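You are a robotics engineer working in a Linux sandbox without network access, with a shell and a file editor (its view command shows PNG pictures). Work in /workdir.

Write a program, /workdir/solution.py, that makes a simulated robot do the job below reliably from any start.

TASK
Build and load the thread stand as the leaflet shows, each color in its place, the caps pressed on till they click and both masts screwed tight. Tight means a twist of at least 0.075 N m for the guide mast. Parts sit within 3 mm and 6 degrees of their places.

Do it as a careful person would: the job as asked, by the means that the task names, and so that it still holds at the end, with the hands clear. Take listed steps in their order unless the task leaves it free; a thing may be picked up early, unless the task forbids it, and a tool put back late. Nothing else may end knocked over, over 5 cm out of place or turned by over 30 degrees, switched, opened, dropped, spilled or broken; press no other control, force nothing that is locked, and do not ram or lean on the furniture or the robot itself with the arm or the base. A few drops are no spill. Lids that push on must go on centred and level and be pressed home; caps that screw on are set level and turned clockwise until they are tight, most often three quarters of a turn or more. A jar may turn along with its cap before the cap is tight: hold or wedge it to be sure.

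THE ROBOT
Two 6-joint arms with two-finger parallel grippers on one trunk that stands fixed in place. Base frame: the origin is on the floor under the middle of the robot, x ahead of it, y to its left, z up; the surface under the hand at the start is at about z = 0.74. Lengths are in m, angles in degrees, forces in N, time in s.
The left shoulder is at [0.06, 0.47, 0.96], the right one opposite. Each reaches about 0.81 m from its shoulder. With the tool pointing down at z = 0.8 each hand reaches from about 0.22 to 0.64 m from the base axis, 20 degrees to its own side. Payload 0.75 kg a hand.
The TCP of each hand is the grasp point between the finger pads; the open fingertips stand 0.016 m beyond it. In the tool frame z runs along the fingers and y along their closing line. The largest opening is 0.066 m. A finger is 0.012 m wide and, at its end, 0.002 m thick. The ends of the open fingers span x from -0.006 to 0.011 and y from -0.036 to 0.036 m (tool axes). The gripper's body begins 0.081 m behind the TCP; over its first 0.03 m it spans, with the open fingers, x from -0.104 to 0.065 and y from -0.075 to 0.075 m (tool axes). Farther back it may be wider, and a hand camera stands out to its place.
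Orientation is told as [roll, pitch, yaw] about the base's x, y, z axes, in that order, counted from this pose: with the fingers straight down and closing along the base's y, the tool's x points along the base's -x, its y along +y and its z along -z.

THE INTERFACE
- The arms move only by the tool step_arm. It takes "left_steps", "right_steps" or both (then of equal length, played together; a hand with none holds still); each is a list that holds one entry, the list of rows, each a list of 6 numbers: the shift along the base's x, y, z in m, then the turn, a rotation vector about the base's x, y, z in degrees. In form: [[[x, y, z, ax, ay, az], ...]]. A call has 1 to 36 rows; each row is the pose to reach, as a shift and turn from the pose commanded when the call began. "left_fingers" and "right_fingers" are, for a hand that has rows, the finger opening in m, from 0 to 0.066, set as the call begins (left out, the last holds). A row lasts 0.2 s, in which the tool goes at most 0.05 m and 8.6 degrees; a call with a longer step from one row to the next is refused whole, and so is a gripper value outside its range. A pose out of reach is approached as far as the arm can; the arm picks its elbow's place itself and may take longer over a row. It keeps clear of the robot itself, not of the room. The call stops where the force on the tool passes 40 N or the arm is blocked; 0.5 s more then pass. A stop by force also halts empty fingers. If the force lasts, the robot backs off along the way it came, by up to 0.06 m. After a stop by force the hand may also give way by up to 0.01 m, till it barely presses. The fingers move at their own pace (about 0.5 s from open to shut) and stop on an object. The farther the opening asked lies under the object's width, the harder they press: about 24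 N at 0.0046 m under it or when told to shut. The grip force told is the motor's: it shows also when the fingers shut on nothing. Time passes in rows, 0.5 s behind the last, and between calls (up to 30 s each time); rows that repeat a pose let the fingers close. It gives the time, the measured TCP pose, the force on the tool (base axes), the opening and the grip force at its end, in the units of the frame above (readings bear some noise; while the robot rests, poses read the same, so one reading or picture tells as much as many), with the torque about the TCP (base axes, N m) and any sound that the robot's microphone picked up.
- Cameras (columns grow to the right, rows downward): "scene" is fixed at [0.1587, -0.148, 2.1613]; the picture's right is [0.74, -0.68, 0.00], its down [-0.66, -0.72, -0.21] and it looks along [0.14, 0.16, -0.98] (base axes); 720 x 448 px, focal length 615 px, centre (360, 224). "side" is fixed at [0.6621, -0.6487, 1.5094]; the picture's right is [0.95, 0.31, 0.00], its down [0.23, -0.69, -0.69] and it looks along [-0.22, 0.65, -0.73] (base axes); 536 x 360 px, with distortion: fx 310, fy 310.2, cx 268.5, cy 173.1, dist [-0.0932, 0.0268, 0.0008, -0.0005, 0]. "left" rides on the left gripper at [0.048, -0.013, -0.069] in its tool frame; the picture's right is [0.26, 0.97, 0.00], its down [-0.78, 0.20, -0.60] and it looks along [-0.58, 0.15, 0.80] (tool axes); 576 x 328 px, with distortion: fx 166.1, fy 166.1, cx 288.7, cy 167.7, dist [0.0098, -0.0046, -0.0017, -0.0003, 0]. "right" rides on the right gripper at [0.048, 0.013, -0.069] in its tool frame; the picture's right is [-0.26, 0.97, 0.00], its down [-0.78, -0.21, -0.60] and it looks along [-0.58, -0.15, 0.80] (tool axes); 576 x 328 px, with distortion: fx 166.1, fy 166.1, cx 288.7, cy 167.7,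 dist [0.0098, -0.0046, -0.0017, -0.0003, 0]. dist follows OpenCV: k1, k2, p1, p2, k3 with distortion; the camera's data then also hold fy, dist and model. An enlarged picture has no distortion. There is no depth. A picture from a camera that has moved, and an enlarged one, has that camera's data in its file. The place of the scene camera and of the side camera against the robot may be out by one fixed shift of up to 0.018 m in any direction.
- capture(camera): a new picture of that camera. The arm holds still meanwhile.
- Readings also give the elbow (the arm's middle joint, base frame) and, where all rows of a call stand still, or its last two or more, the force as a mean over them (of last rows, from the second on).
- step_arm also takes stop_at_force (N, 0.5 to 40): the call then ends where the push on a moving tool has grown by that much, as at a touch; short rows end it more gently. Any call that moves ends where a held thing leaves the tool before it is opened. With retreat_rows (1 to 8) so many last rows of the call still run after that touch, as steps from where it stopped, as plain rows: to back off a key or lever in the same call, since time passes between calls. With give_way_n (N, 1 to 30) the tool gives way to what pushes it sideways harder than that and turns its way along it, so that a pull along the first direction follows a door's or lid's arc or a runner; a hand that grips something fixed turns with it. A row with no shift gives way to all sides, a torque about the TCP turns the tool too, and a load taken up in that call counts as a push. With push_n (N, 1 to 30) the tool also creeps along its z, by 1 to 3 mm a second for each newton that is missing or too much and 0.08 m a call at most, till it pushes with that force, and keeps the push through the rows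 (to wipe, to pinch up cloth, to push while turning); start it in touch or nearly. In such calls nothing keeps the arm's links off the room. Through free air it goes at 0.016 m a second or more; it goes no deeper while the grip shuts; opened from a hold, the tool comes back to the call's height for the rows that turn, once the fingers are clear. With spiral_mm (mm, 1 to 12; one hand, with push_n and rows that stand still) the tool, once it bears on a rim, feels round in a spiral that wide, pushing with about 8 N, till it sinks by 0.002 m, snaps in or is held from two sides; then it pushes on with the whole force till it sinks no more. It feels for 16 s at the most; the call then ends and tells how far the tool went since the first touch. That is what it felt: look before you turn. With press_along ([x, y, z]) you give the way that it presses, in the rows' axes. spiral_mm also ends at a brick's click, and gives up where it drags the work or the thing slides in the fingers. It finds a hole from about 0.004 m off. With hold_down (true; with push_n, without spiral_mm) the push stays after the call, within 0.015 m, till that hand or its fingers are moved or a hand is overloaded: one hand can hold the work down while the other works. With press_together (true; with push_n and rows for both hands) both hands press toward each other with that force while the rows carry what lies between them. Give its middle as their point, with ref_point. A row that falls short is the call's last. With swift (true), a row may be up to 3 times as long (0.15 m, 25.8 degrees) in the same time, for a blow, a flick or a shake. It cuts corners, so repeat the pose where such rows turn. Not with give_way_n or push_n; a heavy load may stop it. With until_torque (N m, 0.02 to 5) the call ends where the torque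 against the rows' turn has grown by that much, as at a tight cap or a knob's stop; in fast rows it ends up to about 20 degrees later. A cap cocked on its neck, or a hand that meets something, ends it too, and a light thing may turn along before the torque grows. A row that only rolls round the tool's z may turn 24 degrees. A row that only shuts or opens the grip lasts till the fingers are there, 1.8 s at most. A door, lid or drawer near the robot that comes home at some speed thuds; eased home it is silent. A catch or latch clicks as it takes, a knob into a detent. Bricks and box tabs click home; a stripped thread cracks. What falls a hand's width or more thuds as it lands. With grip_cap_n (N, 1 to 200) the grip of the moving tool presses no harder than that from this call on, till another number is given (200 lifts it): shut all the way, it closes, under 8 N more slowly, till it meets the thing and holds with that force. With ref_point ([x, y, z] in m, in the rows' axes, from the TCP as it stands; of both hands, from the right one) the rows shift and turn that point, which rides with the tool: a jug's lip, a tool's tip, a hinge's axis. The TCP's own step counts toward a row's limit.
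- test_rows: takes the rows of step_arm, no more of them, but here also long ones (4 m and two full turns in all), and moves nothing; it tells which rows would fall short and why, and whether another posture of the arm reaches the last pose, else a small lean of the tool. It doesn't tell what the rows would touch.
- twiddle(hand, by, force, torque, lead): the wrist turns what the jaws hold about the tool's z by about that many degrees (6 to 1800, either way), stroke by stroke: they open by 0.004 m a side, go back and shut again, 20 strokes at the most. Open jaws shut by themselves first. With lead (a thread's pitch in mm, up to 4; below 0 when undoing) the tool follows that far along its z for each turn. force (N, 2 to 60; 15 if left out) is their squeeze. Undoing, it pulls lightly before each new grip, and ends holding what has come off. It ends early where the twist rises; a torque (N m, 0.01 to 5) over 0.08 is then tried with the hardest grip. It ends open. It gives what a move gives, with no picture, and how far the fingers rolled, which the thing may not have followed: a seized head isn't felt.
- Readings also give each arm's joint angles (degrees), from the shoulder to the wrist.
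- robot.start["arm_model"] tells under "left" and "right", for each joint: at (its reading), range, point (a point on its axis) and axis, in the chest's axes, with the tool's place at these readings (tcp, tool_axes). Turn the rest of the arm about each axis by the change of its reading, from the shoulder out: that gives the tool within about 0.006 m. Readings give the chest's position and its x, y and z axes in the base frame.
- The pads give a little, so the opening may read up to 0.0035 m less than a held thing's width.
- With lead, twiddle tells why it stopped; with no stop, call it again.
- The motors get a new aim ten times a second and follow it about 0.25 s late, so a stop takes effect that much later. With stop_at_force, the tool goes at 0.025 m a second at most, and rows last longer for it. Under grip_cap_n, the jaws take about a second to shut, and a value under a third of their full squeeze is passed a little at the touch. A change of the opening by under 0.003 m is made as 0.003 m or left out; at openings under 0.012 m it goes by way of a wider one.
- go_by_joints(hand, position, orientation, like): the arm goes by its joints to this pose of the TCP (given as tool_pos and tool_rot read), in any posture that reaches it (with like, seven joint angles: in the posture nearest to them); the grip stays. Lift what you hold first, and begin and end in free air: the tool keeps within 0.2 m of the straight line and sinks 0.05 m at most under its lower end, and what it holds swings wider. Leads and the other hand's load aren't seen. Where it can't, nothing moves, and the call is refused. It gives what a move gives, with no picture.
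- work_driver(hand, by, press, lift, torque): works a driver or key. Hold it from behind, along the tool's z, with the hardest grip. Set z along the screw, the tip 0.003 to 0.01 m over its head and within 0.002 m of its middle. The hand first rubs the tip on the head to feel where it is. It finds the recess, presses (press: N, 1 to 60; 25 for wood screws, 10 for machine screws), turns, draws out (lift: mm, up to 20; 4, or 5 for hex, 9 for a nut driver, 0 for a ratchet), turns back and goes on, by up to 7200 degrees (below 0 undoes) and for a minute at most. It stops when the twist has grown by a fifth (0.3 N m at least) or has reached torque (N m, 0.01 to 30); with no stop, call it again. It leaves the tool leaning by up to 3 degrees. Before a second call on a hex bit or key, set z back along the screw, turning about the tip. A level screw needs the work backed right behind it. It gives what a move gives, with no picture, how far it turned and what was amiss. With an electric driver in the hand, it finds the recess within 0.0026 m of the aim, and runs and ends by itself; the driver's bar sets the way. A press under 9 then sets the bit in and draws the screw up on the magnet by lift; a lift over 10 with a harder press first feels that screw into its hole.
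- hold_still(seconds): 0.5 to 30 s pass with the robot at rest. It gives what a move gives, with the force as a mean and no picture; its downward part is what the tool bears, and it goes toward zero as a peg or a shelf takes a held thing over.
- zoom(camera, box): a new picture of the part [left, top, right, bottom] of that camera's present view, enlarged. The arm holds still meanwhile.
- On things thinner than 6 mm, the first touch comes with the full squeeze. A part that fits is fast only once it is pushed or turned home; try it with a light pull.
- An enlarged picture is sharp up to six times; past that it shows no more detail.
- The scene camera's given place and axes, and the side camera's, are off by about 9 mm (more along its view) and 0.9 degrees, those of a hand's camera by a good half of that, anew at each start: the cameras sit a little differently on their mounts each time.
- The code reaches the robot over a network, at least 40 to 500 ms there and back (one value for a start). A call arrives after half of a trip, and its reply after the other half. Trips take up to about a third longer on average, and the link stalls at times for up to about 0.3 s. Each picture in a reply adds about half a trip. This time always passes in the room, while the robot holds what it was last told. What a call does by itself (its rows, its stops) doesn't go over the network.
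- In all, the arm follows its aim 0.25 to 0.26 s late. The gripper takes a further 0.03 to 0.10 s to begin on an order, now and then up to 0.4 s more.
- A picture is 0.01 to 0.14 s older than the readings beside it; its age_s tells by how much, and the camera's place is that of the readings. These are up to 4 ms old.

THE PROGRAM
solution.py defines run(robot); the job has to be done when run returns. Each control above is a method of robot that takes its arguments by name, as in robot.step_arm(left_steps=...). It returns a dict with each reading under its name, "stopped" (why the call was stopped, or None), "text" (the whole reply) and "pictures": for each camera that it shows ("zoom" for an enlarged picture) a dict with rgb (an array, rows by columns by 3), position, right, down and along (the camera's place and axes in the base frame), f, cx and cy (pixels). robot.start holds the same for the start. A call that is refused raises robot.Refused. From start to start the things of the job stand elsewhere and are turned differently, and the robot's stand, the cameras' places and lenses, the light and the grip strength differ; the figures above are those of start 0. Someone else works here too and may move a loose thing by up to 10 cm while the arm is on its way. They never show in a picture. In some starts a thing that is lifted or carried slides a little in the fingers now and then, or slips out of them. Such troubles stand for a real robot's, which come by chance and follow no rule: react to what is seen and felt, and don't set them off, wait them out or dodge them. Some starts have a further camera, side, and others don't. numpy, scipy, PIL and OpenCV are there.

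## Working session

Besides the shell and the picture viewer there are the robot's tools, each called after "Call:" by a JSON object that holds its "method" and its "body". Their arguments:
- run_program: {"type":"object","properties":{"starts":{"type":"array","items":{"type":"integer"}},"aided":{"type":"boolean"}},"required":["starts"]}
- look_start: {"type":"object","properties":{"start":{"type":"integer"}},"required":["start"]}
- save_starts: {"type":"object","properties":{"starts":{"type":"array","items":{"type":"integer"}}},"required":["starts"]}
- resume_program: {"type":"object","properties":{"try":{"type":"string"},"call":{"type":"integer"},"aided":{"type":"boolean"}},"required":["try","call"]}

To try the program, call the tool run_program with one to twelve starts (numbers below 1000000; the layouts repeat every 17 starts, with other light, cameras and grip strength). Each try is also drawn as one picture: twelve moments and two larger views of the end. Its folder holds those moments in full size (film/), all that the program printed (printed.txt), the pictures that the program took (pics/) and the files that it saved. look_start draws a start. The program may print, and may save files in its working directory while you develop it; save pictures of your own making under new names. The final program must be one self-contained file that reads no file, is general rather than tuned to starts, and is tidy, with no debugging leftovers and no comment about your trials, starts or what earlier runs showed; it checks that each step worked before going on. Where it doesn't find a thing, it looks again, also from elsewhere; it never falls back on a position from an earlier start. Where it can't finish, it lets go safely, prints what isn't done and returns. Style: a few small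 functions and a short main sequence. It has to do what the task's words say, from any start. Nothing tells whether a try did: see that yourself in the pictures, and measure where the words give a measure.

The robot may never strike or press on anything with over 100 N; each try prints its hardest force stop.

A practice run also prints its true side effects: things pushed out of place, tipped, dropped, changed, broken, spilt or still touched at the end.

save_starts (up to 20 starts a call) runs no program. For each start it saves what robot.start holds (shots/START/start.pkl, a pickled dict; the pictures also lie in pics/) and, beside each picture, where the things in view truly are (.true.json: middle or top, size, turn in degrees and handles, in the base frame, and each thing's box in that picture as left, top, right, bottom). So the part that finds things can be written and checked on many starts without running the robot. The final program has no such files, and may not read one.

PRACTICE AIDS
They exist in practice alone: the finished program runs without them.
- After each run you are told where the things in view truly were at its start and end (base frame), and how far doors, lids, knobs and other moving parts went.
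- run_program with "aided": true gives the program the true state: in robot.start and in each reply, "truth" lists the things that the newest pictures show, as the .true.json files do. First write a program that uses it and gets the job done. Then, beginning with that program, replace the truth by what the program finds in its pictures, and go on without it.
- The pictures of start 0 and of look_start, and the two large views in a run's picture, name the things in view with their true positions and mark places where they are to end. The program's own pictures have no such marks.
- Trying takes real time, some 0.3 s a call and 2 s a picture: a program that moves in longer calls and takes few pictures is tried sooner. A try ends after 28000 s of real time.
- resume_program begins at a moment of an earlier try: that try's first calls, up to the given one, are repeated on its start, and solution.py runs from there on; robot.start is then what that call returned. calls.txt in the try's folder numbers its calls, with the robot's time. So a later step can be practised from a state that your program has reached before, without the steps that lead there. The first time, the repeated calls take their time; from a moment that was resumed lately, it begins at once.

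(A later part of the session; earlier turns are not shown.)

```bash
cd /workdir; wc -l src/*; cat src/20_parts.py; cat src/75_handle.py
```

```text
  221 src/10_geometry.py
   51 src/20_parts.py
   70 src/30_kinematics.py
  165 src/40_vision.py
  213 src/50_world.py
  125 src/60_robot.py
  110 src/65_motion.py
  206 src/66_survey.py
  173 src/68_look.py
  177 src/70_plan.py
  149 src/75_handle.py
   76 src/77_fasten.py
  187 src/80_job.py
 1923 total

# ---------------------------------------------------------------- the parts, each with its origin under its middle

BASE_TOP, BLOCK_TOP, REST_TOP, PIN_FOOT = 21, 24, 12, 8
CONE_HOLES = [(35, 70), (35, 0), (35, -70)]
SPOOL_HOLES = [(-35, 70), (-35, -70)]
MAST_STUDS = [(35, 128), (35, -128)]
BOBBIN_STUD = (-35, 0)
BLOCK_HOLES = {'cone pin': [(25, 50), (25, 0), (25, -50)], 'spool pin': [(-25, 25), (-25, -25)]}

SHAPES = {
    'base': Shape(box(-69.8, 69.8, -149.8, 149.8, 1.8, BASE_TOP - 0.2),
                  *[Lathe([], [(4.2, BASE_TOP, 1.2)], (x, y, 0)) for x, y in CONE_HOLES + SPOOL_HOLES],
                  *[Lathe([(3, 0), (3, 13), (2, 14)], at=(x, y, BASE_TOP)) for x, y in MAST_STUDS],
                  Lathe([(2.8, 0), (2.8, 16), (1.8, 17)], at=(*BOBBIN_STUD, BASE_TOP))),
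    'block': Shape(box(-50, 50, -75, 75, 0, BLOCK_TOP),
                   *[Lathe([], [(5.6, BLOCK_TOP, 0)], (x, y, 0)) for holes in BLOCK_HOLES.values() for x, y in holes]),
    'cone pin': Shape(Lathe([(2.8, 0), (4, 1.2), (4, 88.8), (2.8, 90)])),
    'spool pin': Shape(Lathe([(2.8, 0), (4, 1.2), (4, 65), (3, 65), (3, 75), (2, 76)])),
    'seat': Shape(Lathe([(23, 0), (23, 4), (12.5, 4), (8.85, 32)], [(4.25, 32, 0)])),
    'cone': Shape(Lathe([(21.4, 0), (21.6, 3.8), (16.5, 59.6), (13, 65), (8.65, 65), (8.05, 70)], [(5.85, 70, 0)])),
    'reel': Shape(Lathe([(17, 0), (17, 3), (15.7, 3), (15.7, 47), (17, 47), (17, 50)], [(4.3, 50, 1)])),
    'cap': Shape(Lathe([(18, 0), (18, 3), (8.5, 3), (8.5, 15), (7.5, 16)], [(3.2, 16, 0)])),
    'bobbin': Shape(Lathe([(10.4, 0), (10.4, 0.8), (9.3, 0.8), (9.3, 10.9), (10.4, 10.9), (10.4, 11.7)], [(3.1, 11.7, 1)])),
    'mast': Shape(Lathe([(16, 0), (16, 13.4), (7, 18.8), (7, 160), (4, 160), (4, 173), (3, 174)], [(3.3, 0, -1)])),
    'guide': Shape(box(-11, 11, -142, 142, 0, 8.6), *[Lathe([], [(4.4, 8.6, 0.5)], (0, y, 0)) for _, y in MAST_STUDS],
                   *[Lathe([], [(2.85, 8.6, 0)], (0, y, 0)) for y in (-70, -35, 0, 35, 70)]),
    'rests': Shape(*[box(-30, 30, y - 7, y + 7, -REST_TOP, 0) for y in (95, -95)]),
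    'leaflet': Shape(Wedge((0, 8, -215, 215, 0), (150, 158, -215, 215, 265))),
}
ROUND = ('cone pin', 'spool pin', 'seat', 'cone', 'reel', 'cap', 'bobbin', 'mast')
SHINY = ('cone pin', 'spool pin', 'mast', 'guide')

OPEN = 0.066
PALM = [box(-22, 22, -75, 75, -101, -74), box(-42, 14, -27, 27, -150, -100), box(-30, 30, -40, 40, -215, -140),
        box(-160, -40, -26, 26, -138, -82), box(20, 65, -28, 28, -97, -68)]


def fingers(width, sides=(1, -1)):
    """The solids of the fingers at this opening, in the tool's frame."""
    half = width / MM / 2
    cuts = [(-22, 22, 7.5, 27, -76), (-29, 28, 7, 27, -53), (-23, 26, 5.5, 27, -38), (-2.5, 8.5, 0, 2, 16)]
    return [Wedge(*[(x0, x1, s * (half + y0), s * (half + y1), z) for x0, x1, y0, y1, z in pair])
            for s in sides for pair in zip(cuts, cuts[1:])]


def finger_edges(width):
    """The edges of the fingertips that the hand's own camera sees."""
    lines = [((-0.9, 0, 16), (8.9, 0, 16)), ((-0.9, 0, 16), (-9.5, 2.4, -8)), ((8.9, 2.1, 16), (13, 10.9, -4))]
    return Wire([[(x, s * (width / MM / 2 + y - 0.12), z) for x, y, z in line] for line in lines for s in (1, -1)])



# ---------------------------------------------------------------- taking and putting

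WIGGLE = [(2 + 0.3 * n, 0.2 * MM * n * np.cos(1.4 * n), 0.2 * MM * n * np.sin(1.4 * n)) for n in range(10)]


def holds(rig, hand, thing):
    return 0.6 < (rig.world.width[hand] / MM + 1.3) / GRIPS[thing.kind][1] < 1.35


def grasp(rig, hand, thing):
    """Shuts the fingers on the thing, which squares it between them."""
    world = rig.world
    rig.fingers(hand, 0)
    trace('grip', thing, '%.1f' % (world.width[hand] / MM))  # DEV
    if not holds(rig, hand, thing):
        rig.fingers(hand, GRIPS[thing.kind][2] * MM)
        raise Failed(f'the fingers missed the {thing}')
    thing.home = world.own(thing), thing.carrier
    world.hand_over(thing, hand)
    tool, free = world.tool(hand), 2 if thing.kind in ROUND else 1
    if not is_standing(world.pose(thing)):
        world.loosen(thing, swung(world, thing, 3 * DEG, 1 * MM))
    squaring = np.array([0.5 * MM, 4 * MM, 0.5 * MM, 8 * DEG, 0.7 * DEG, 8 * DEG])
    world.loosen(thing, world.doubt(thing, squaring, put(tool, PAD), tool))
    point = put(inv(world.own(thing)), PAD) * (np.arange(3) >= free)
    world.insist(lambda x: np.r_[put(world.own(thing, x), point)[1], world.own(thing, x)[1, free:3]], [thing],
                 [0.3 * MM] + [1 * DEG] * (3 - free))


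def take(rig, thing, hold):
    """Comes down on the thing, looking as it goes, and grips it."""
    world, hand = rig.world, hold.hand
    relative = inv(world.pose(thing)) @ hold.tools[0]
    above = points_of(world, thing)[:, 2].max() + 25 * MM - hold.tools[0][2, 3]
    reach(rig, hand, hold.tools[0], max(HOVER, above), GRIPS[thing.kind][2] * MM)
    for height in (15 * MM, 0):
        if look(rig, hand, [thing])[0] is False:
            raise Failed(f'the {thing} is not where it was')
        glide(rig, hand, raised(world.pose(thing) @ relative, height))
    trace('at', fmt(untwist(inv(world.pose(thing) @ relative) @ world.tool(hand))[:3] / MM))  # DEV
    grasp(rig, hand, thing)
    thing.fitting = hold.fitting


def offset(world, thing, site):
    """Where the thing is against its seat."""
    return world.pose(thing)[:3, 3] - site.pose(world)[:3, 3]


def gap(world, thing, site):
    """How high the thing is over its seat; the guide, at its higher end."""
    return offset(world, thing, site)[2] + (thing.kind == 'guide') * abs(world.pose(thing)[2, 1]) * MAST_STUDS[0][1] * MM


def is_engaged(world, thing, site):
    return thing.carrier is site.host and norm(offset(world, thing, site)[:2]) < 3 * MM


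def sits(world, thing, site):
    return is_engaged(world, thing, site) and gap(world, thing, site) < 2.5 * MM


def sight(rig, hand, thing, site, swing=0):
    """Looks at the whole base, then closely at the thing, its site and what is there; tells if all is as expected."""
    world, host = rig.world, site.host
    if not host:
        return look(rig, hand, [thing], swing=swing)[0] is not False
    base = host.carrier or host
    if thing.kind == 'guide':
        looks = [look(rig, camera, [base, *world.all('mast'), thing], swing=swing) for camera in (hand, 'scene')]
        return any(found[0] and found[-1] for found in looks)
    stack = [host] + [t for t in world.things if t.carrier is host and t.done] if host.carrier else []
    around = site.pose(world, site.depth)[:3, 3] + 30 * MM * np.r_[np.eye(3)[:2], -np.eye(3)]
    whole = look(rig, hand, [base])
    close = np.vstack([points_of(world, thing), around])
    *below, found = whole + look(rig, hand, [base, *stack, thing], close, still=base, swing=swing)
    return found is not False and (any(below) or False not in below)


def press(rig, hand, thing, centred, pushes, done):
    """Presses the held thing straight down, push after push, till done().

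    A push is a force and a shift from the tool pose centred. Each joint is bent as far as that force would bend it,
    and what drifts all the same is taken back.
    """
    world, bias, held = rig.world, 0, rig.world.own(thing)[:3, 3]
    for force, *shift in takewhile(lambda _: not done(), pushes):
        q = world.joints(hand, frame([*shift, world.pose(thing)[2, 3] - put(centred, held)[2]]) @ centred, world.q[hand])
        slopes = jacobian(lambda q: put(forward(hand, q), held), q)[1]
        bias += 0.6 * (q - world.q[hand])
        rig.drive(hand, [q + bias - force * slopes[2] / STIFFNESS], touching=True, pace=0.2)
        trace('press', '%.1f' % force, rig.sounds, fmt((world.pose(thing)[:3, 3] - put(centred, held)) / MM), fmt(rig.reading[hand + '_ft_force']))  # DEV


def lower(rig, thing, hold, site):
    """Carries the thing to its site and lets it down into it; anew, and then a little aside, if it stands on the rim."""
    world, hand = rig.world, hold.hand
    turned = frame(R=(inv(site.pose(world)) @ hold.tools[-1] @ world.own(thing))[:3, :3])
    aim = lambda height, aside=np.zeros(3): frame(aside) @ site.pose(world, height) @ turned @ inv(world.own(thing))
    reach(rig, hand, aim(site.depth), HOVER - 5 * MM)
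    if not sight(rig, hand, thing, site) and site.host:
        raise Failed(f'the {thing} or its place is not where it was')
    inside = lambda: gap(world, thing, site) < (max(site.depth - 4 * MM, site.short + 2 * MM) if site.host else 8 * MM)
    stroke = (12 if thing.kind == 'guide' else 8) * MM
    for aside in np.outer([0, 0, 1.5, -1.5, 3, -3], about(2, yaw_of(aim(0)))[:, 0] * MM):
        for height in (10 * MM, 7 * MM, 4 * MM):
            glide(rig, hand, aim(site.depth + height, aside))
            sight(rig, hand, thing, site)
            trace('over', fmt(offset(world, thing, site) / MM))  # DEV
            if norm((offset(world, thing, site) - aside)[:2]) < (1.5 * MM if site.host else 5 * MM):
                break
        glide(rig, hand, aim(max(site.depth - stroke, site.short - 2 * MM), aside), touching=True, pace=0.2)
        trace('read', fmt(offset(world, thing, site) / MM), fmt(rig.reading[hand + '_ft_force']))  # DEV
        stuck = not inside()
        if stuck:
            press(rig, hand, thing, aim(site.depth, aside), WIGGLE, inside)
            world.loosen(thing, swung(world, thing, 3 * DEG))
        sight(rig, hand, thing, site, swing=15 * stuck)
        trace('seen', fmt(offset(world, thing, site) / MM), 'entry %.0f' % (site.depth / MM))  # DEV
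        if inside():
            break
        glide(rig, hand, aim(site.depth + 20 * MM))
    else:
        raise Failed(f'the {thing} does not go in')
    if gap(world, thing, site) > site.short + 1.5 * MM:
        glide(rig, hand, aim(site.short - 2 * MM, aside), touching=True, pace=0.2)
        trace('down', fmt(offset(world, thing, site) / MM), fmt(rig.reading[hand + '_ft_force']))  # DEV


def let_go(rig, hand, thing, site):
    """Opens the fingers, draws back and sees that the thing sits in its site."""
    world = rig.world
    world.hand_over(thing, site.host)
    rig.fingers(hand, GRIPS[thing.kind][2] * MM)
    if site.host:
        world.reset(thing, frame(np.r_[site.xy, 0] * MM + site.seat * UP, about(2, yaw_of(thing.pose))), site.host)
    else:
        thing.pose = raised(thing.pose, -offset(world, thing, site)[2])
    play = spread(0.3, 0.4, 1 if 'pin' in thing.kind else 0.4) if site.host else spread(1.5, 1, 1)
    world.loosen(thing, world.doubt(thing, play))
    rise(rig, hand, 30 * MM)
    seen = sight(rig, hand, thing, site)
    trace('left', thing, fmt(offset(world, thing, site) / MM), 'tilt', fmt(world.pose(thing)[:2, 2] / DEG))  # DEV
    if not seen or (site.host and not sits(world, thing, site)):
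        raise Failed(f'the {thing} does not sit in its place')
```

```bash
cd /workdir; cat src/80_job.py; cat src/68_look.py
```

```text
# ---------------------------------------------------------------- the job

def fell_into_place(rig, thing, site):
    """Whether a dropped thing went into its site, or back to where it came from; if not, it is lost."""
    world, last = rig.world, rig.world.pose(thing)
    for pose, carrier in ((inv(world.pose(site.host)) @ site.pose(world), site.host), thing.home):
        if carrier and norm((world.pose(carrier) @ pose - last)[:2, 3]) < 0.08:
            world.reset(thing, pose, carrier)
            world.loosen(thing, world.doubt(thing, spread(0.5, 3, 1.5)))
            if visit(rig, thing):
                return True
    world.reset(thing, last)
    world.lose(thing)
    return False


def set_down(rig, thing):
    """Puts a held thing down at the nearest free stop."""
    planner, here = Planner(rig.world, thing), Site(None, rig.world.pose(thing)[:2, 3] / MM, 0, 0)
    for stop in chain(planner.stops(here, False), planner.stops(here, True)):
        for hold in planner.putting(planner.starts(), stop):
            lower(rig, thing, hold, stop)
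            return let_go(rig, hold.hand, thing, stop)


def recover(rig, thing, site):
    """Finds out where things are, and opens the empty hands. What can't be made out in a hand is put down first."""
    world, opening = rig.world, GRIPS[thing.kind][2] * MM
    if thing.carrier in SIDE and rig.fingers(thing.carrier, 0) > 3 * MM:
        world.loosen(thing, 9 * slips(world, thing))
        if look(rig, thing.carrier, [thing], swing=60)[0] is False:
            set_down(rig, thing)
    elif thing.carrier in SIDE and fell_into_place(rig, thing, site):
        return
    for hand in SIDE:
        if thing.carrier != hand and world.width[hand] < opening - 3 * MM:
            rig.fingers(hand, opening)
    survey(rig)
    locate(rig, thing.carrier if thing.carrier in world.all('block') else world.all('base')[0])
    if thing.carrier not in SIDE:
        locate(rig, thing)
    if thing.colour and not thing.carrier:
        tell_colours(rig, thing.kind)


def advance(rig, thing, site, fasten):
    """Takes the thing up, or puts it in its site or at a stop on the way there. Tells whether it is done."""
    world = rig.world
    if site.host and sits(world, thing, site) and not fasten:
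        return True
    engaged = fasten and is_engaged(world, thing, site)
    hold, goal = Planner(world, thing).next_leg(site, engaged)
    trace('== leg', thing, hold.hand, 'cost %.1f' % hold.cost, 'goal' if goal is site else 'stop', 'held' if thing.carrier in SIDE else '', 't%.0f' % rig.reading['clock'])  # DEV
    if thing.carrier in SIDE:
        lower(rig, thing, hold, goal)
    else:
        take(rig, thing, hold)
        if not engaged:
            rise(rig, hold.hand, 35 * MM)
            look(rig, hold.hand, [thing])
            return False
    if fasten and goal is site:
        fasten(rig, hold.hand, thing, site)
    let_go(rig, hold.hand, thing, goal)
    return goal is site


def bring(rig, thing, site, fasten=None):
    """Gets the thing into its site, and tries again in another way after a mishap."""
    rig.sounds, mishaps, lately = '', 0, False
    for _ in range(20):
        try:
            if lately:
                recover(rig, thing, site)
            lately = False
            if advance(rig, thing, site, fasten):
                return
        except Failed as trouble:
            thing.failures += [rig.world.tool(hand) for hand in SIDE]
            mishaps, lately = mishaps + 1, True
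            if mishaps > 6:
                raise
            print(f'Trying again, as {trouble}.')
    raise Failed(f'the {thing} does not get to its place')


def clear_way(rig, guide, site):
    """Lays the guide down elsewhere if the masts would bar the way to it."""
    world, every = rig.world, grips('guide', False)
    masts = [(Shape(Lathe([(15, 0), (15, 180)])), Site(site.host, xy, 0, BASE_TOP).pose(world)) for xy in MAST_STUDS]
    now, later = Planner(world, guide), Planner(world, guide, masts)
    if not later.easiest(every, world.pose(guide)):
        starts, ends = now.easiest(every, world.pose(guide), count=16), later.fitting(every, site, 8)
        legs = list(later.detours(starts, ends, later.stops(site, False), np.inf))
        if legs:
            bring(rig, guide, min(legs, key=lambda leg: leg[0])[2])


def prepare(rig):
    """Finds all things, learns the arms' errors and tells the colours."""
    world = rig.world
    for kind, sought in SOUGHT.items():
        for colour in HUES.get(kind, [None] * sought.count):
            world.add(kind, frame([0.5, 0, -9])).colour = colour
    survey(rig)
    search(rig, world.all('base')[0])
    for hand in ('right', 'left'):
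        calibrate(rig, hand)
    for thing in world.things:
        if thing.kind in ('base', 'block', 'mast') or (world.is_lost(thing) and thing.kind != 'leaflet'):
            locate(rig, thing)
    world.add('rests', world.pose(world.all('guide')[0]))
    for kind, holes in BLOCK_HOLES.items():
        for xy in holes:
            pin = world.add(kind, frame(np.r_[xy, 6] * MM), world.all('block')[0])
            world.loosen(pin, world.doubt(pin, spread(1, 0.5, 2)))
    for kind in HUES:
        tell_colours(rig, kind)


def fill(rig, kind, sites, colours=None, fasten=None):
    """Brings a thing of the kind to each site, beginning with the site that is farthest from where they lie."""
    world, placed = rig.world, {}
    if colours:
        tell_colours(rig, kind)
    middle = np.mean([world.pose(t)[:2, 3] for t in world.all(kind)], 0)
    for i in np.argsort([-norm(site.pose(world)[:2, 3] - middle) for site in sites]):
        choice = [t for t in world.all(kind) if not t.done and (not colours or t.colour == colours[i])]
        placed[i] = min(choice, key=lambda t: norm(offset(world, t, sites[i])))
        bring(rig, placed[i], sites[i], fasten)
        placed[i].done = True
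    return [placed[i] for i in range(len(sites))]


def build(rig):
    base = rig.world.all('base')[0]
    pins = fill(rig, 'cone pin', [Site(base, xy, BASE_TOP, PIN_FOOT) for xy in CONE_HOLES])
    fill(rig, 'seat', [Site(pin, (0, 0), 90, 13) for pin in pins])
    fill(rig, 'cone', [Site(pin, (0, 0), 90, 17) for pin in pins], ('red', 'yellow', 'blue'))
    pins = fill(rig, 'spool pin', [Site(base, xy, BASE_TOP, PIN_FOOT) for xy in SPOOL_HOLES])
    fill(rig, 'reel', [Site(pin, (0, 0), 76, 13) for pin in pins], ('green', 'pink'))
    fill(rig, 'cap', [Site(pin, (0, 0), 76, 65, 3) for pin in pins], fasten=click_on)
    fill(rig, 'bobbin', [Site(base, BOBBIN_STUD, 39.5, BASE_TOP, 8)])
    checkpoint(rig, 'masts')  # DEV
    top = Site(base, (35, 0), 195, 181)
    clear_way(rig, rig.world.all('guide')[0], top)
    fill(rig, 'mast', [Site(base, xy, 35, BASE_TOP, 5) for xy in MAST_STUDS], fasten=screw)
    checkpoint(rig, 'guide')  # DEV
    fill(rig, 'guide', [top])


def inspect(rig):
    """Sees from above that the uppermost parts are all still in their places."""
    world = rig.world
    for hand in SIDE:
        park(rig, hand)
    things = [t for t in world.things if t.kind in ('base', 'cone', 'cap', 'bobbin', 'guide')]
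    gone = [t for t, found in zip(things, look(rig, 'scene', things)) if found is False]
    for thing in gone:
        thing.done = False
    if gone:
        raise Failed('not all has stayed in its place')


def withdraw(rig):
    """Empties the hands and draws them back."""
    for thing in rig.world.things:
        if thing.carrier in SIDE:
            with suppress(Failed):
                set_down(rig, thing)
    for hand in SIDE:
        with suppress(Failed):
            park(rig, hand)


def run(robot):
    rig = Rig(robot)
    try:
        prepare(rig)
        build(rig)
        inspect(rig)
    except Failed as trouble:
        undone = [str(t) for t in rig.world.things if t.kind in GRIPS and not t.done]
        print(f'Giving up, as {trouble}. Not in place: {", ".join(undone)}.')
    withdraw(rig)


# ---------------------------------------------------------------- looking

HUES = {'cone': {'red': (0.8, 0.6), 'yellow': (0, 1), 'blue': (0.2, -1)}, 'reel': {'green': (-0.6, 0.8), 'pink': (0.9, 0.4)}}


def points_of(world, *things):
    return np.vstack([put(world.pose(t), t.shape.points) for t in things])


def swung(world, thing, angle, shift=0.0):
    """The doubt whether a held thing has swung or shifted between the pads."""
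    tool = world.tool(thing.carrier)
    return world.doubt(thing, np.array([shift, 0, shift, 0, angle, 0]), put(tool, PAD), tool)


def slips(world, thing):
    """How a thing may have moved unseen: a little in a hand or in its place, or else along the table."""
    if thing.carrier in SIDE:
        return world.doubt(thing, spread(0.1, 1.5, 0)) + swung(world, thing, 1 * DEG, 0.7 * MM)
    if thing.carrier:
        return world.doubt(thing, spread(0.5, 2, 1.5))
    upright = thing.kind in ROUND and is_standing(thing.pose)
    return world.doubt(thing, spread(4, 0.2, 0.1, 0.01 if upright else 1.5), put(world.pose(thing), thing.shape.middle))


def slides(world, thing, swing):
    """The moves that a held thing may have made: down between the fingers, and by up to swing round their closing line.

    One that was pushed round may also have gone up; a mast may always have swung, by its weight.
    """
    pose, pad = world.pose(thing), world.tool(thing.carrier) @ frame(PAD)
    down = (pad[:3, 1] * pad[2, 1] - UP) * MM
    most = 60 if thing.kind == 'mast' else swing
    return [inv(pose) @ pad @ frame(R=about(1, angle * DEG)) @ inv(pad) @ frame(down * drop) @ pose
            for drop in np.arange(-12 if swing else 0, 29, 2) for angle in np.arange(-most, most + 1, 3)]


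def turn_round(world, view, thing):
    """Settles which way round a thing lies that looks much the same both ways."""
    middle = frame(put(world.pose(thing), thing.shape.middle))
    move = inv(world.pose(thing)) @ middle @ frame(R=about(2, np.pi)) @ inv(middle) @ world.pose(thing)
    world.rethink(view, thing, [move], 4 * slips(world, thing), 1.1)


def find(world, view, thing, still=False, swing=0):
    """Whether the thing shows where it should, or where it may have slipped to; None if too much of it is hidden."""
    least = 0.35 if thing.kind in SHINY or thing.carrier in SIDE else 0.52
    if thing.carrier in SIDE and view.camera in SIDE:
        world.rethink(view, thing, slides(world, thing, swing), slips(world, thing), 1.25)
    sizes = [0] if still else [1] if thing.carrier else [1, 2.5]
    if any(world.see(view, thing, least, size ** 2 * slips(world, thing)) for size in sizes):
        return True
    return None if world.is_hidden(view, thing) else False


def look(rig, camera, things, points=None, margin=12 * MM, still=None, swing=0):
    """Takes a picture of the things, or of these points, and tells for each thing whether it was found."""
    view = rig.picture(camera, points_of(rig.world, *things) if points is None else points, margin)
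    return [find(rig.world, view, thing, thing is still, swing) for thing in things]


def overlook(rig, hand, point, swing=0.0):
    """Brings the hand's camera to where it has the point before it, if it can from the side swing."""
    world, body = rig.world, hand_shape(OPEN).points
    for share, tilt, height in product((1, 0.5, 0), (25, 35, 10, 45, 55, -5), (0.14, 0.2, 0.26)):
        R = leaning(bearing(hand, point) + share * swing, tilt * DEG)
        T = frame(point + R[:, 2] * height / R[2, 2], R)
        q = world.joints(hand, T)
        if joint_room(q) > 4 * DEG and clearance(arm_points(world, hand, q, body), obstacles(world)) > 0.03:
            return reach(rig, hand, T, 0, OPEN)
    raise Failed(f'the {hand} camera finds no place to look from')


def free_hand(world, point):
    """The empty hand that is nearest to the point."""
    return min(SIDE.keys() - {t.carrier for t in world.things}, key=lambda hand: norm(SHOULDER[hand] - point))


def visit(rig, thing):
    """Looks at a thing from nearby, from other sides if need be; gives the view in which it was found, if any."""
    world = rig.world
    point = put(world.pose(thing), thing.shape.middle) - thing.shape.half.min() * UP
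    hand = free_hand(world, point)
    for swing in (0, 50, -50):
        overlook(rig, hand, point, swing * DEG)
        view = rig.picture(hand, points_of(world, thing), 25 * MM)
        if not thing.carrier and all(t.carrier is not thing for t in world.things):
            turn_round(world, view, thing)
        if find(world, view, thing):
            return view


def survey(rig):
    """Sees from above which things have left their places, and seeks them and all other lost things."""
    world = rig.world
    for hand in SIDE:
        park(rig, hand)
    view = mosaic(rig, 'scene')
    for thing in world.things:
        if not thing.carrier and thing.kind not in ('rests', 'leaflet') and not world.is_lost(thing):
            if find(world, view.around(put(inv(world.camera('scene')), points_of(world, thing))), thing) is False:
                world.lose(thing)
    sweep(world, view)


def search(rig, thing):
    """Seeks a lost thing with the hands' cameras: where it last was, then all over the table."""
    world = rig.world
    for spot in [thing.pose[:2, 3], *product((0.4, 0.6), (-0.35, -0.1, 0.1, 0.35))]:
        point = np.r_[spot, TABLE + 0.06]
        if world.is_lost(thing):
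            with suppress(Failed):
                overlook(rig, free_hand(world, point), point)
                sweep(world, mosaic(rig, free_hand(world, point)))
    if world.is_lost(thing):
        raise Failed(f'the {thing} was not found')


def is_double(world, thing):
    """Whether another thing of its kind is taken to be in the same place."""
    return any(t is not thing and norm((world.pose(t) - world.pose(thing))[:3, 3]) < 12 * MM for t in world.all(thing.kind))


def locate(rig, thing):
    """Gives a view of the thing from nearby. If it doesn't show where it should, it is sought from above, then closely."""
    for attempt in range(4):
        search(rig, thing)
        view = visit(rig, thing)
        if view and not is_double(rig.world, thing):
            return view
        rig.world.lose(thing)
        if attempt == 0:
            survey(rig)
    raise Failed(f'the {thing} was not found')


def calibrate(rig, hand):
    """Learns the errors of an arm and its camera from views of its fingers and of the base."""
    world, tips_seen, views = rig.world, False, 0
    base = world.all('base')[0]
    for swing in (0, 50, -45, 20, -20, 60):
        overlook(rig, hand, put(world.pose(base), base.shape.middle) + [0, 0.05 * SIDE[hand], 0], SIDE[hand] * swing * DEG)
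        if not tips_seen:
            tips = finger_edges(world.width[hand])
            tips_seen = world.observe(rig.picture(hand, put(world.tool(hand), tips.points), 12 * MM), tips, hand, (), 0.6)
        if look(rig, hand, [base], margin=40 * MM)[0]:
            views += 1
        else:
            locate(rig, base)
        if tips_seen and views >= 3:
            return
    raise Failed(f'the {hand} camera does not find its fingers or the base')


def hue_of(rig, thing):
    """The colour of the thread on the side of a cone or reel."""
    world, view = rig.world, locate(rig, thing)
    C = inv(world.camera(view.camera)) @ world.pose(thing)
    side = thing.shape.points[abs(thing.shape.points[:, 2] - 25 * MM) < 15 * MM]
    uv = view.pixels(put(C, side[~thing.shape.hides(inv(C)[:3, 3], side, -1 * MM)]))
    return np.median(view.hue()[tuple(uv[view.shows(uv)].astype(int).T[::-1])], 0)


def tell_colours(rig, kind):
    """Looks at the loose cones or reels; those that were taken for one another change places in the estimate."""
    things = [t for t in rig.world.all(kind) if not t.carrier]
    hues = [unit(hue_of(rig, thing)) for thing in things]
    trace('hue', kind, np.array(hues).ravel())  # DEV
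    owners = max(permutations(things), key=lambda order: sum(hue @ HUES[kind][t.colour] for hue, t in zip(hues, order)))
    for owner, place in zip(owners, [(t.pose, t.at) for t in things]):
        owner.pose, owner.at = place
```

```bash
cd /workdir; cat src/77_fasten.py src/70_plan.py
```

```text
# ---------------------------------------------------------------- pressing and screwing

TIGHT, TURNS, SWING = 0.1, 6, 70 * DEG


def swing_round(rig, hand, mast, goal, **options):
    """Swings the tool round the mast toward this heading from the arm's bearing; gives the angle that it managed."""
    world, things = rig.world, obstacles(rig.world, mast)
    axis, start, path = frame(world.pose(mast)[:3, 3]), world.tool(hand), [world.q[hand]]
    room = lambda q: min(1, joint_room(q) / (4 * DEG),
                         clearance(arm_points(world, hand, q, world.hand_shape(hand).points), things) / (8 * MM))
    angle = (bearing(hand, axis[:3, 3]) + goal - yaw_of(start) + np.pi) % (2 * np.pi) - np.pi
    steps = 1 + int(abs(angle) / (7.5 * DEG))
    for share in np.arange(1, steps + 1) / steps:
        q = world.joints(hand, axis @ frame(R=about(2, share * angle)) @ inv(axis) @ start, path[-1])
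        if room(q) < room(path[-1]) or abs(q - path[-1]).max() > 25 * DEG:
            break
        path.append(q)
    rig.drive(hand, path, **options)
    return abs(angle) * (len(path) - 1) / steps


def regrip(rig, hand, mast, site, tilt, heading, shut=True):
    """Lets go of the mast, swings to the heading, centres the fingers on it and shuts them."""
    world, (height, _, opening) = rig.world, GRIPS['mast']
    rig.fingers(hand, opening * MM)
    swing_round(rig, hand, mast, heading)
    world.loosen(mast, world.doubt(mast, spread(0.1, 0.5, 0.3)))
    world.loosen(site.host, world.doubt(site.host, spread(1.5, 0, 0, 0.5), world.pose(mast)[:3, 3]))
    if not look(rig, hand, [mast, site.host], points_of(world, mast), 25 * MM, still=site.host)[0]:
        raise Failed('the mast is not on its stud')
    glide(rig, hand, frame(site.pose(world)[:3, 3]) @ grip_pose([0, 0, height], leaning(yaw_of(world.tool(hand)), tilt)))
    if shut:
        rig.fingers(hand, 0)
        if not holds(rig, hand, mast):
            raise Failed('the fingers missed the mast')


def twists(rig, hand, mast, site, tilt, shut):
    """The twists that the wrist feels on a short way clockwise round the mast."""
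    regrip(rig, hand, mast, site, tilt, 20 * DEG, shut)
    for heading in np.arange(13, -16, -7) * DEG:
        swing_round(rig, hand, mast, heading, touching=shut)
        yield rig.reading[hand + '_torque'][2]


def screw(rig, hand, mast, site):
    """Turns the mast down its thread, and on till the fingers slip on it at a twist that is felt to be enough."""
    world = rig.world
    world.hand_over(mast, site.host)
    tilt = np.arccos(-world.tool(hand)[2, 2])
    turned = swing_round(rig, hand, mast, -SWING, touching=True)
    for _ in range(40):
        regrip(rig, hand, mast, site, tilt, SWING)
        turned += swing_round(rig, hand, mast, -SWING, touching=True)
        trace('stroke', '%.0f' % (turned / DEG), 'gap', fmt(offset(world, mast, site) / MM), 'base', fmt(world.pose(site.host)[:2, 3] / MM))  # DEV
        if turned > TURNS * 2 * np.pi:
            gripping, free = [list(twists(rig, hand, mast, site, tilt, shut)) for shut in (True, False)]
            trace('twists', gripping, free, rig.reading['clock'])  # DEV
            if max(gripping) - np.mean(free) > TIGHT:
                return
    raise Failed('the mast does not get tight')


def click_on(rig, hand, cap, site):
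    """Presses the cap harder and harder till it clicks."""
    world = rig.world
    centred = frame(-offset(world, cap, site) * [1, 1, 0]) @ world.tool(hand)
    press(rig, hand, cap, centred, [(force, 0, 0) for force in np.arange(4, 32, 1.5)],
          lambda: 'snap' in rig.sounds or norm(rig.reading[hand + '_ft_force']) > 36)
    rig.drive(hand, [world.q[hand]])
    world.hand_over(cap, site.host)
    if 'snap' not in rig.sounds:
        raise Failed('the cap does not click')



# ---------------------------------------------------------------- choosing hands, grips and stops

PAD = np.array([4, 0, 9]) * MM
# For each kind: the height at which it is best gripped, its width there, and the opening that passes over it, in mm.
GRIPS = {'cone pin': (54, 8, 24), 'spool pin': (48, 8, 24), 'seat': (21, 20.5, 38), 'cone': (37, 37, 54),
         'reel': (36, 31.5, 50), 'cap': (12, 17, 32), 'bobbin': (10, 20.8, 36), 'mast': (105, 14, 32),
         'guide': (7.5, 22, 36)}

# A way to hold a thing: its cost so far, its further cost at the goal, the tool's pose in the thing's frame before
# and after the closing fingers have squared the thing, and the tool's poses in the room for taking and putting it.
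Hold = namedtuple('Hold', 'cost fitting hand grip squared tools')


class Site:
    """Where a thing goes: at xy of the host, or of the room, down from the height entry to seat, in mm.

    It is let go the height short over its seat.
    """

    def __init__(self, host, xy, entry, seat, short=0, resting=np.eye(4)):
        self.host, self.xy, self.resting = host, xy, resting
        self.seat, self.depth, self.short = seat * MM, (entry - seat) * MM, short * MM

    def pose(self, world, height=0.0):
        """The pose of a thing that is at this height over its seat."""
        host = world.pose(self.host)
        point = put(host, np.r_[np.multiply(self.xy, MM), self.seat + height])
        return frame(point, about(2, yaw_of(host))) @ self.resting


def grip_pose(point, R, beyond=0):
    """The tool's pose in the frame of a thing that it holds at this point, which may lie some mm beyond the pads' middle."""
    return frame(np.array(point) * MM, R) @ frame(-PAD - beyond * MM * UP)


def fits_in_hand(kind, grip):
    points = put(inv(grip), SHAPES[kind].points)
    return (min(solid.distance(points).min() for solid in PALM) > 3 * MM and
            finger_shape((GRIPS[kind][1] + 4) * MM).distance(points).min() > 0)


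@lru_cache(None)
def grips(kind, lying):
    """All the holds for a thing of this kind."""
    shape, height = SHAPES[kind], GRIPS[kind][0]
    if kind == 'guide':
        # A rolled hand has to go deeper, or its higher finger rides over the edge.
        found = [(abs(roll) / 10 + abs(skew) / 3 + max(0, beyond + abs(roll) / 5) ** 2 / 3 + (beyond < -3) / 3,
                  (s / 60) ** 2 + (tilt / 40) ** 4,
                  [0, s, height], leaning(90 * DEG, tilt * DEG), beyond, about(1, roll * DEG) @ about(2, skew * DEG))
                 for s in (0, -35, -65, -118, -132) for tilt in (0, 15, 30, 40, 47, 53)
                 for roll in (0, 10, -10, 20, -20, 28, -28) for skew in (0, 7, -7, 14, -14, 20, -20)
                 for beyond in ((1, -3) if abs(roll) < 20 else (-3, -6))]
    elif lying:
        found = [(abs(share - 0.4) * 3 + beyond / 3 + abs(skew) / 4, np.inf,
                  [0, 0, share * shape.middle[2] * 2 / MM], leaning(0, tilt * DEG), beyond, about(0, skew * DEG))
                 for share in (0.25, 0.4, 0.55, 0.7) for tilt in (-75, -60, -52, -45, 65, 75, 90, 105, 120, 130, 138)
                 for beyond in ((3.5, 6.5, 9) if 'pin' in kind else (0, 3.5)) for skew in (0, 25, -25)]
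    else:
        found = [(0, ((tilt - 25) / 15 if kind == 'mast' else (tilt - 35) / 35) ** 2,
                  [0, 0, height], leaning(0, tilt * DEG), 0, np.eye(3))
                 for tilt in (0, 8, 15, 25, 35, 43, 50, 57, 65, 75)]
    return [Hold(cost, fitting, hand, grip_pose(point, slant @ R, beyond), grip_pose(point, R, beyond), ())
            for cost, fitting, point, R, beyond, slant in found
            if fits_in_hand(kind, grip_pose(point, R, beyond)) for hand in SIDE]


@lru_cache(None)
def spins(count):
    return np.array([frame(R=about(2, a)) for a in np.arange(count) * 2 * np.pi / count])


def strains(world, hand, tools, height):
    """How awkward each tool pose is for the arm that comes down to it from this height."""
    low = world.joints(hand, tools)
    high = world.joints(hand, raised(tools, height), low)
    room = np.minimum(joint_room(low), joint_room(high)) * (low[:, 4] * high[:, 4] > 0)
    return np.where(room > 0, (8 * DEG / (room + 2 * DEG)) ** 2 + 0.15 * (low[:, 3] ** 2 + low[:, 5] ** 2), np.inf)


class Planner:
    """Finds the holds with which a thing can be taken and put."""

    def __init__(self, world, thing, to_come=()):
        self.world, self.thing, self.things = world, thing, obstacles(world, thing, others=to_come)
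        self.body = hand_shape(GRIPS[thing.kind][2] * MM).points
        self.corners = self.body[ConvexHull(self.body).vertices]
        self.turns = spins(48 if thing.kind in ROUND else 2)

    def crowding(self, hand, T, height):
        """How tight the way down to the tool pose is."""
        points = arm_points(self.world, hand, self.world.joints(hand, T), self.body)
        if clearance(points, self.things) < 1.5 * MM:
            return np.inf
        gap = min(clearance(points + z * UP, self.things) for z in (10 * MM, height / 2, height))
        return (8 * MM / gap) ** 2 if gap > 2.5 * MM else np.inf

    def easiest(self, holds, pose, height=HOVER, count=1):
        """The cheapest of the holds for coming down from a height to the thing's pose, or to one that looks the same."""
        poses, queue, found = pose @ self.turns, [], {}
        for hand in {hold.hand for hold in holds}:
            own = [n for n, hold in enumerate(holds) if hold.hand == hand]
            tools = (poses @ np.array([holds[n].grip for n in own])[:, None]).reshape(-1, 4, 4)
            costs = np.repeat([holds[n].cost for n in own], len(poses)) + 8 * tools[:, 2, 1] ** 2
            costs += strains(self.world, hand, tools, height)
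            costs += sum(3 * (norm(tools - tool, axis=(1, 2)) < 0.6) for tool in self.thing.failures)
            costs[(tools[:, 2, :3] @ self.corners.T).min(1) + tools[:, 2, 3] < TABLE - 0.5 * MM] = np.inf
            queue += [(costs[i], own[i // len(poses)], i % len(poses), False) for i in np.flatnonzero(costs < 40)]
        heapq.heapify(queue)
        while queue and len(found) < count and queue[0][0] < 40:
            cost, n, i, checked = heapq.heappop(queue)
            hold = holds[n]
            if checked:
                found.setdefault(n, hold._replace(cost=cost, grip=hold.squared, tools=(*hold.tools, poses[i] @ hold.grip)))
            elif n not in found:
                heapq.heappush(queue, (cost + self.crowding(hold.hand, poses[i] @ hold.grip, height), n, i, True))
        return list(found.values())

    def putting(self, holds, site, count=1):
        """The cheapest of the holds for putting the thing down; one that is held low may be let go just over the table."""
        spare = 5 * MM * (self.thing.carrier in SIDE and not site.host)
        return self.easiest(holds, site.pose(self.world, site.short + spare), site.depth + HOVER, count)

    def fitting(self, holds, site, count=1):
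        """The same for the thing's goal, where some holds do better than others."""
        return self.putting([hold._replace(cost=hold.cost + hold.fitting) for hold in holds], site, count)

    def stops(self, site, lying):
        """Free sites where the thing may rest for a while, the nearest to its goal first."""
        world, kind, table = self.world, self.thing.kind, self.world.table_points()
        if 'pin' in kind and not lying:
            found = [Site(world.all('base')[0], xy, BASE_TOP, PIN_FOOT) for xy in CONE_HOLES + SPOOL_HOLES]
        else:
            ways = [np.eye(4)] if kind in ROUND else spins(24)[:12]
            if lying:
                ways = [raised(pose, -TABLE) for pose in resting(kind, True)[1::12]]
            found = [Site(None, p[:2] / MM, TABLE / MM, TABLE / MM, 0, way) for way in ways for p in table
                     if p[0] < 0.62 and abs(p[1]) < 0.5]
        for stop in sorted(found, key=lambda s: norm((s.pose(world) - site.pose(world))[:2, 3])):
            points = put(stop.pose(world), self.thing.shape.points) + stop.depth * UP
            if (norm(points[::20, None, :2] - table[:, :2], axis=2).min(1).max() < 0.04 and
                    all(clearance(points + z * UP, self.things) > 25 * MM for z in (0.026, 0.06))):
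                yield stop

    def detours(self, starts, ends, stops, best):
        """Legs to stops where one of the holds ends can take over, till none can be much cheaper than the best."""
        for n, stop in enumerate(islice(stops, 150 if starts and ends else 0)):
            if best < starts[0].cost + ends[0].cost + 4 + n / 30:
                break
            for onward in self.easiest(ends, stop.pose(self.world), stop.depth + HOVER):
                for hold in self.putting(starts, stop):
                    best = min(best, hold.cost + onward.cost + 2)
                    yield hold.cost + onward.cost + 2, hold, stop

    def starts(self):
        """The hold in which the thing is, or the best ones to take it with."""
        thing, pose, grip = self.thing, self.world.pose(self.thing), inv(self.world.own(self.thing))
        if thing.carrier in SIDE:
            return [Hold(0, thing.fitting, thing.carrier, grip, grip, ())]
        return self.easiest(grips(thing.kind, not is_standing(pose)), pose, count=16)

    def next_leg(self, site, direct=False):
        """A hold and the site to take the thing to with it: the goal, or a stop from which other holds get there."""
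        kind, pose, starts = self.thing.kind, self.world.pose(self.thing), self.starts()
        legs = [(hold.cost, hold, site) for hold in self.fitting(starts, site)]
        best = legs[0][0] if legs else np.inf
        if best > 7 and not direct:
            legs += self.detours(starts, self.fitting(grips(kind, False), site, 8), self.stops(site, False), best)
        if not legs and kind in ROUND and (not is_standing(pose) or self.thing.carrier in SIDE):
            raising = [hold for hold in grips(kind, True) if hold.grip[2, 2] < -0.1]
            legs += self.detours(starts, raising, self.stops(site, True), best)
        TR['why'] = len(starts)  # DEV
        if not legs:
            raise Failed(f'no hand can bring the {self.thing} to its place')
        return min(legs, key=lambda leg: leg[0])[1:]
```

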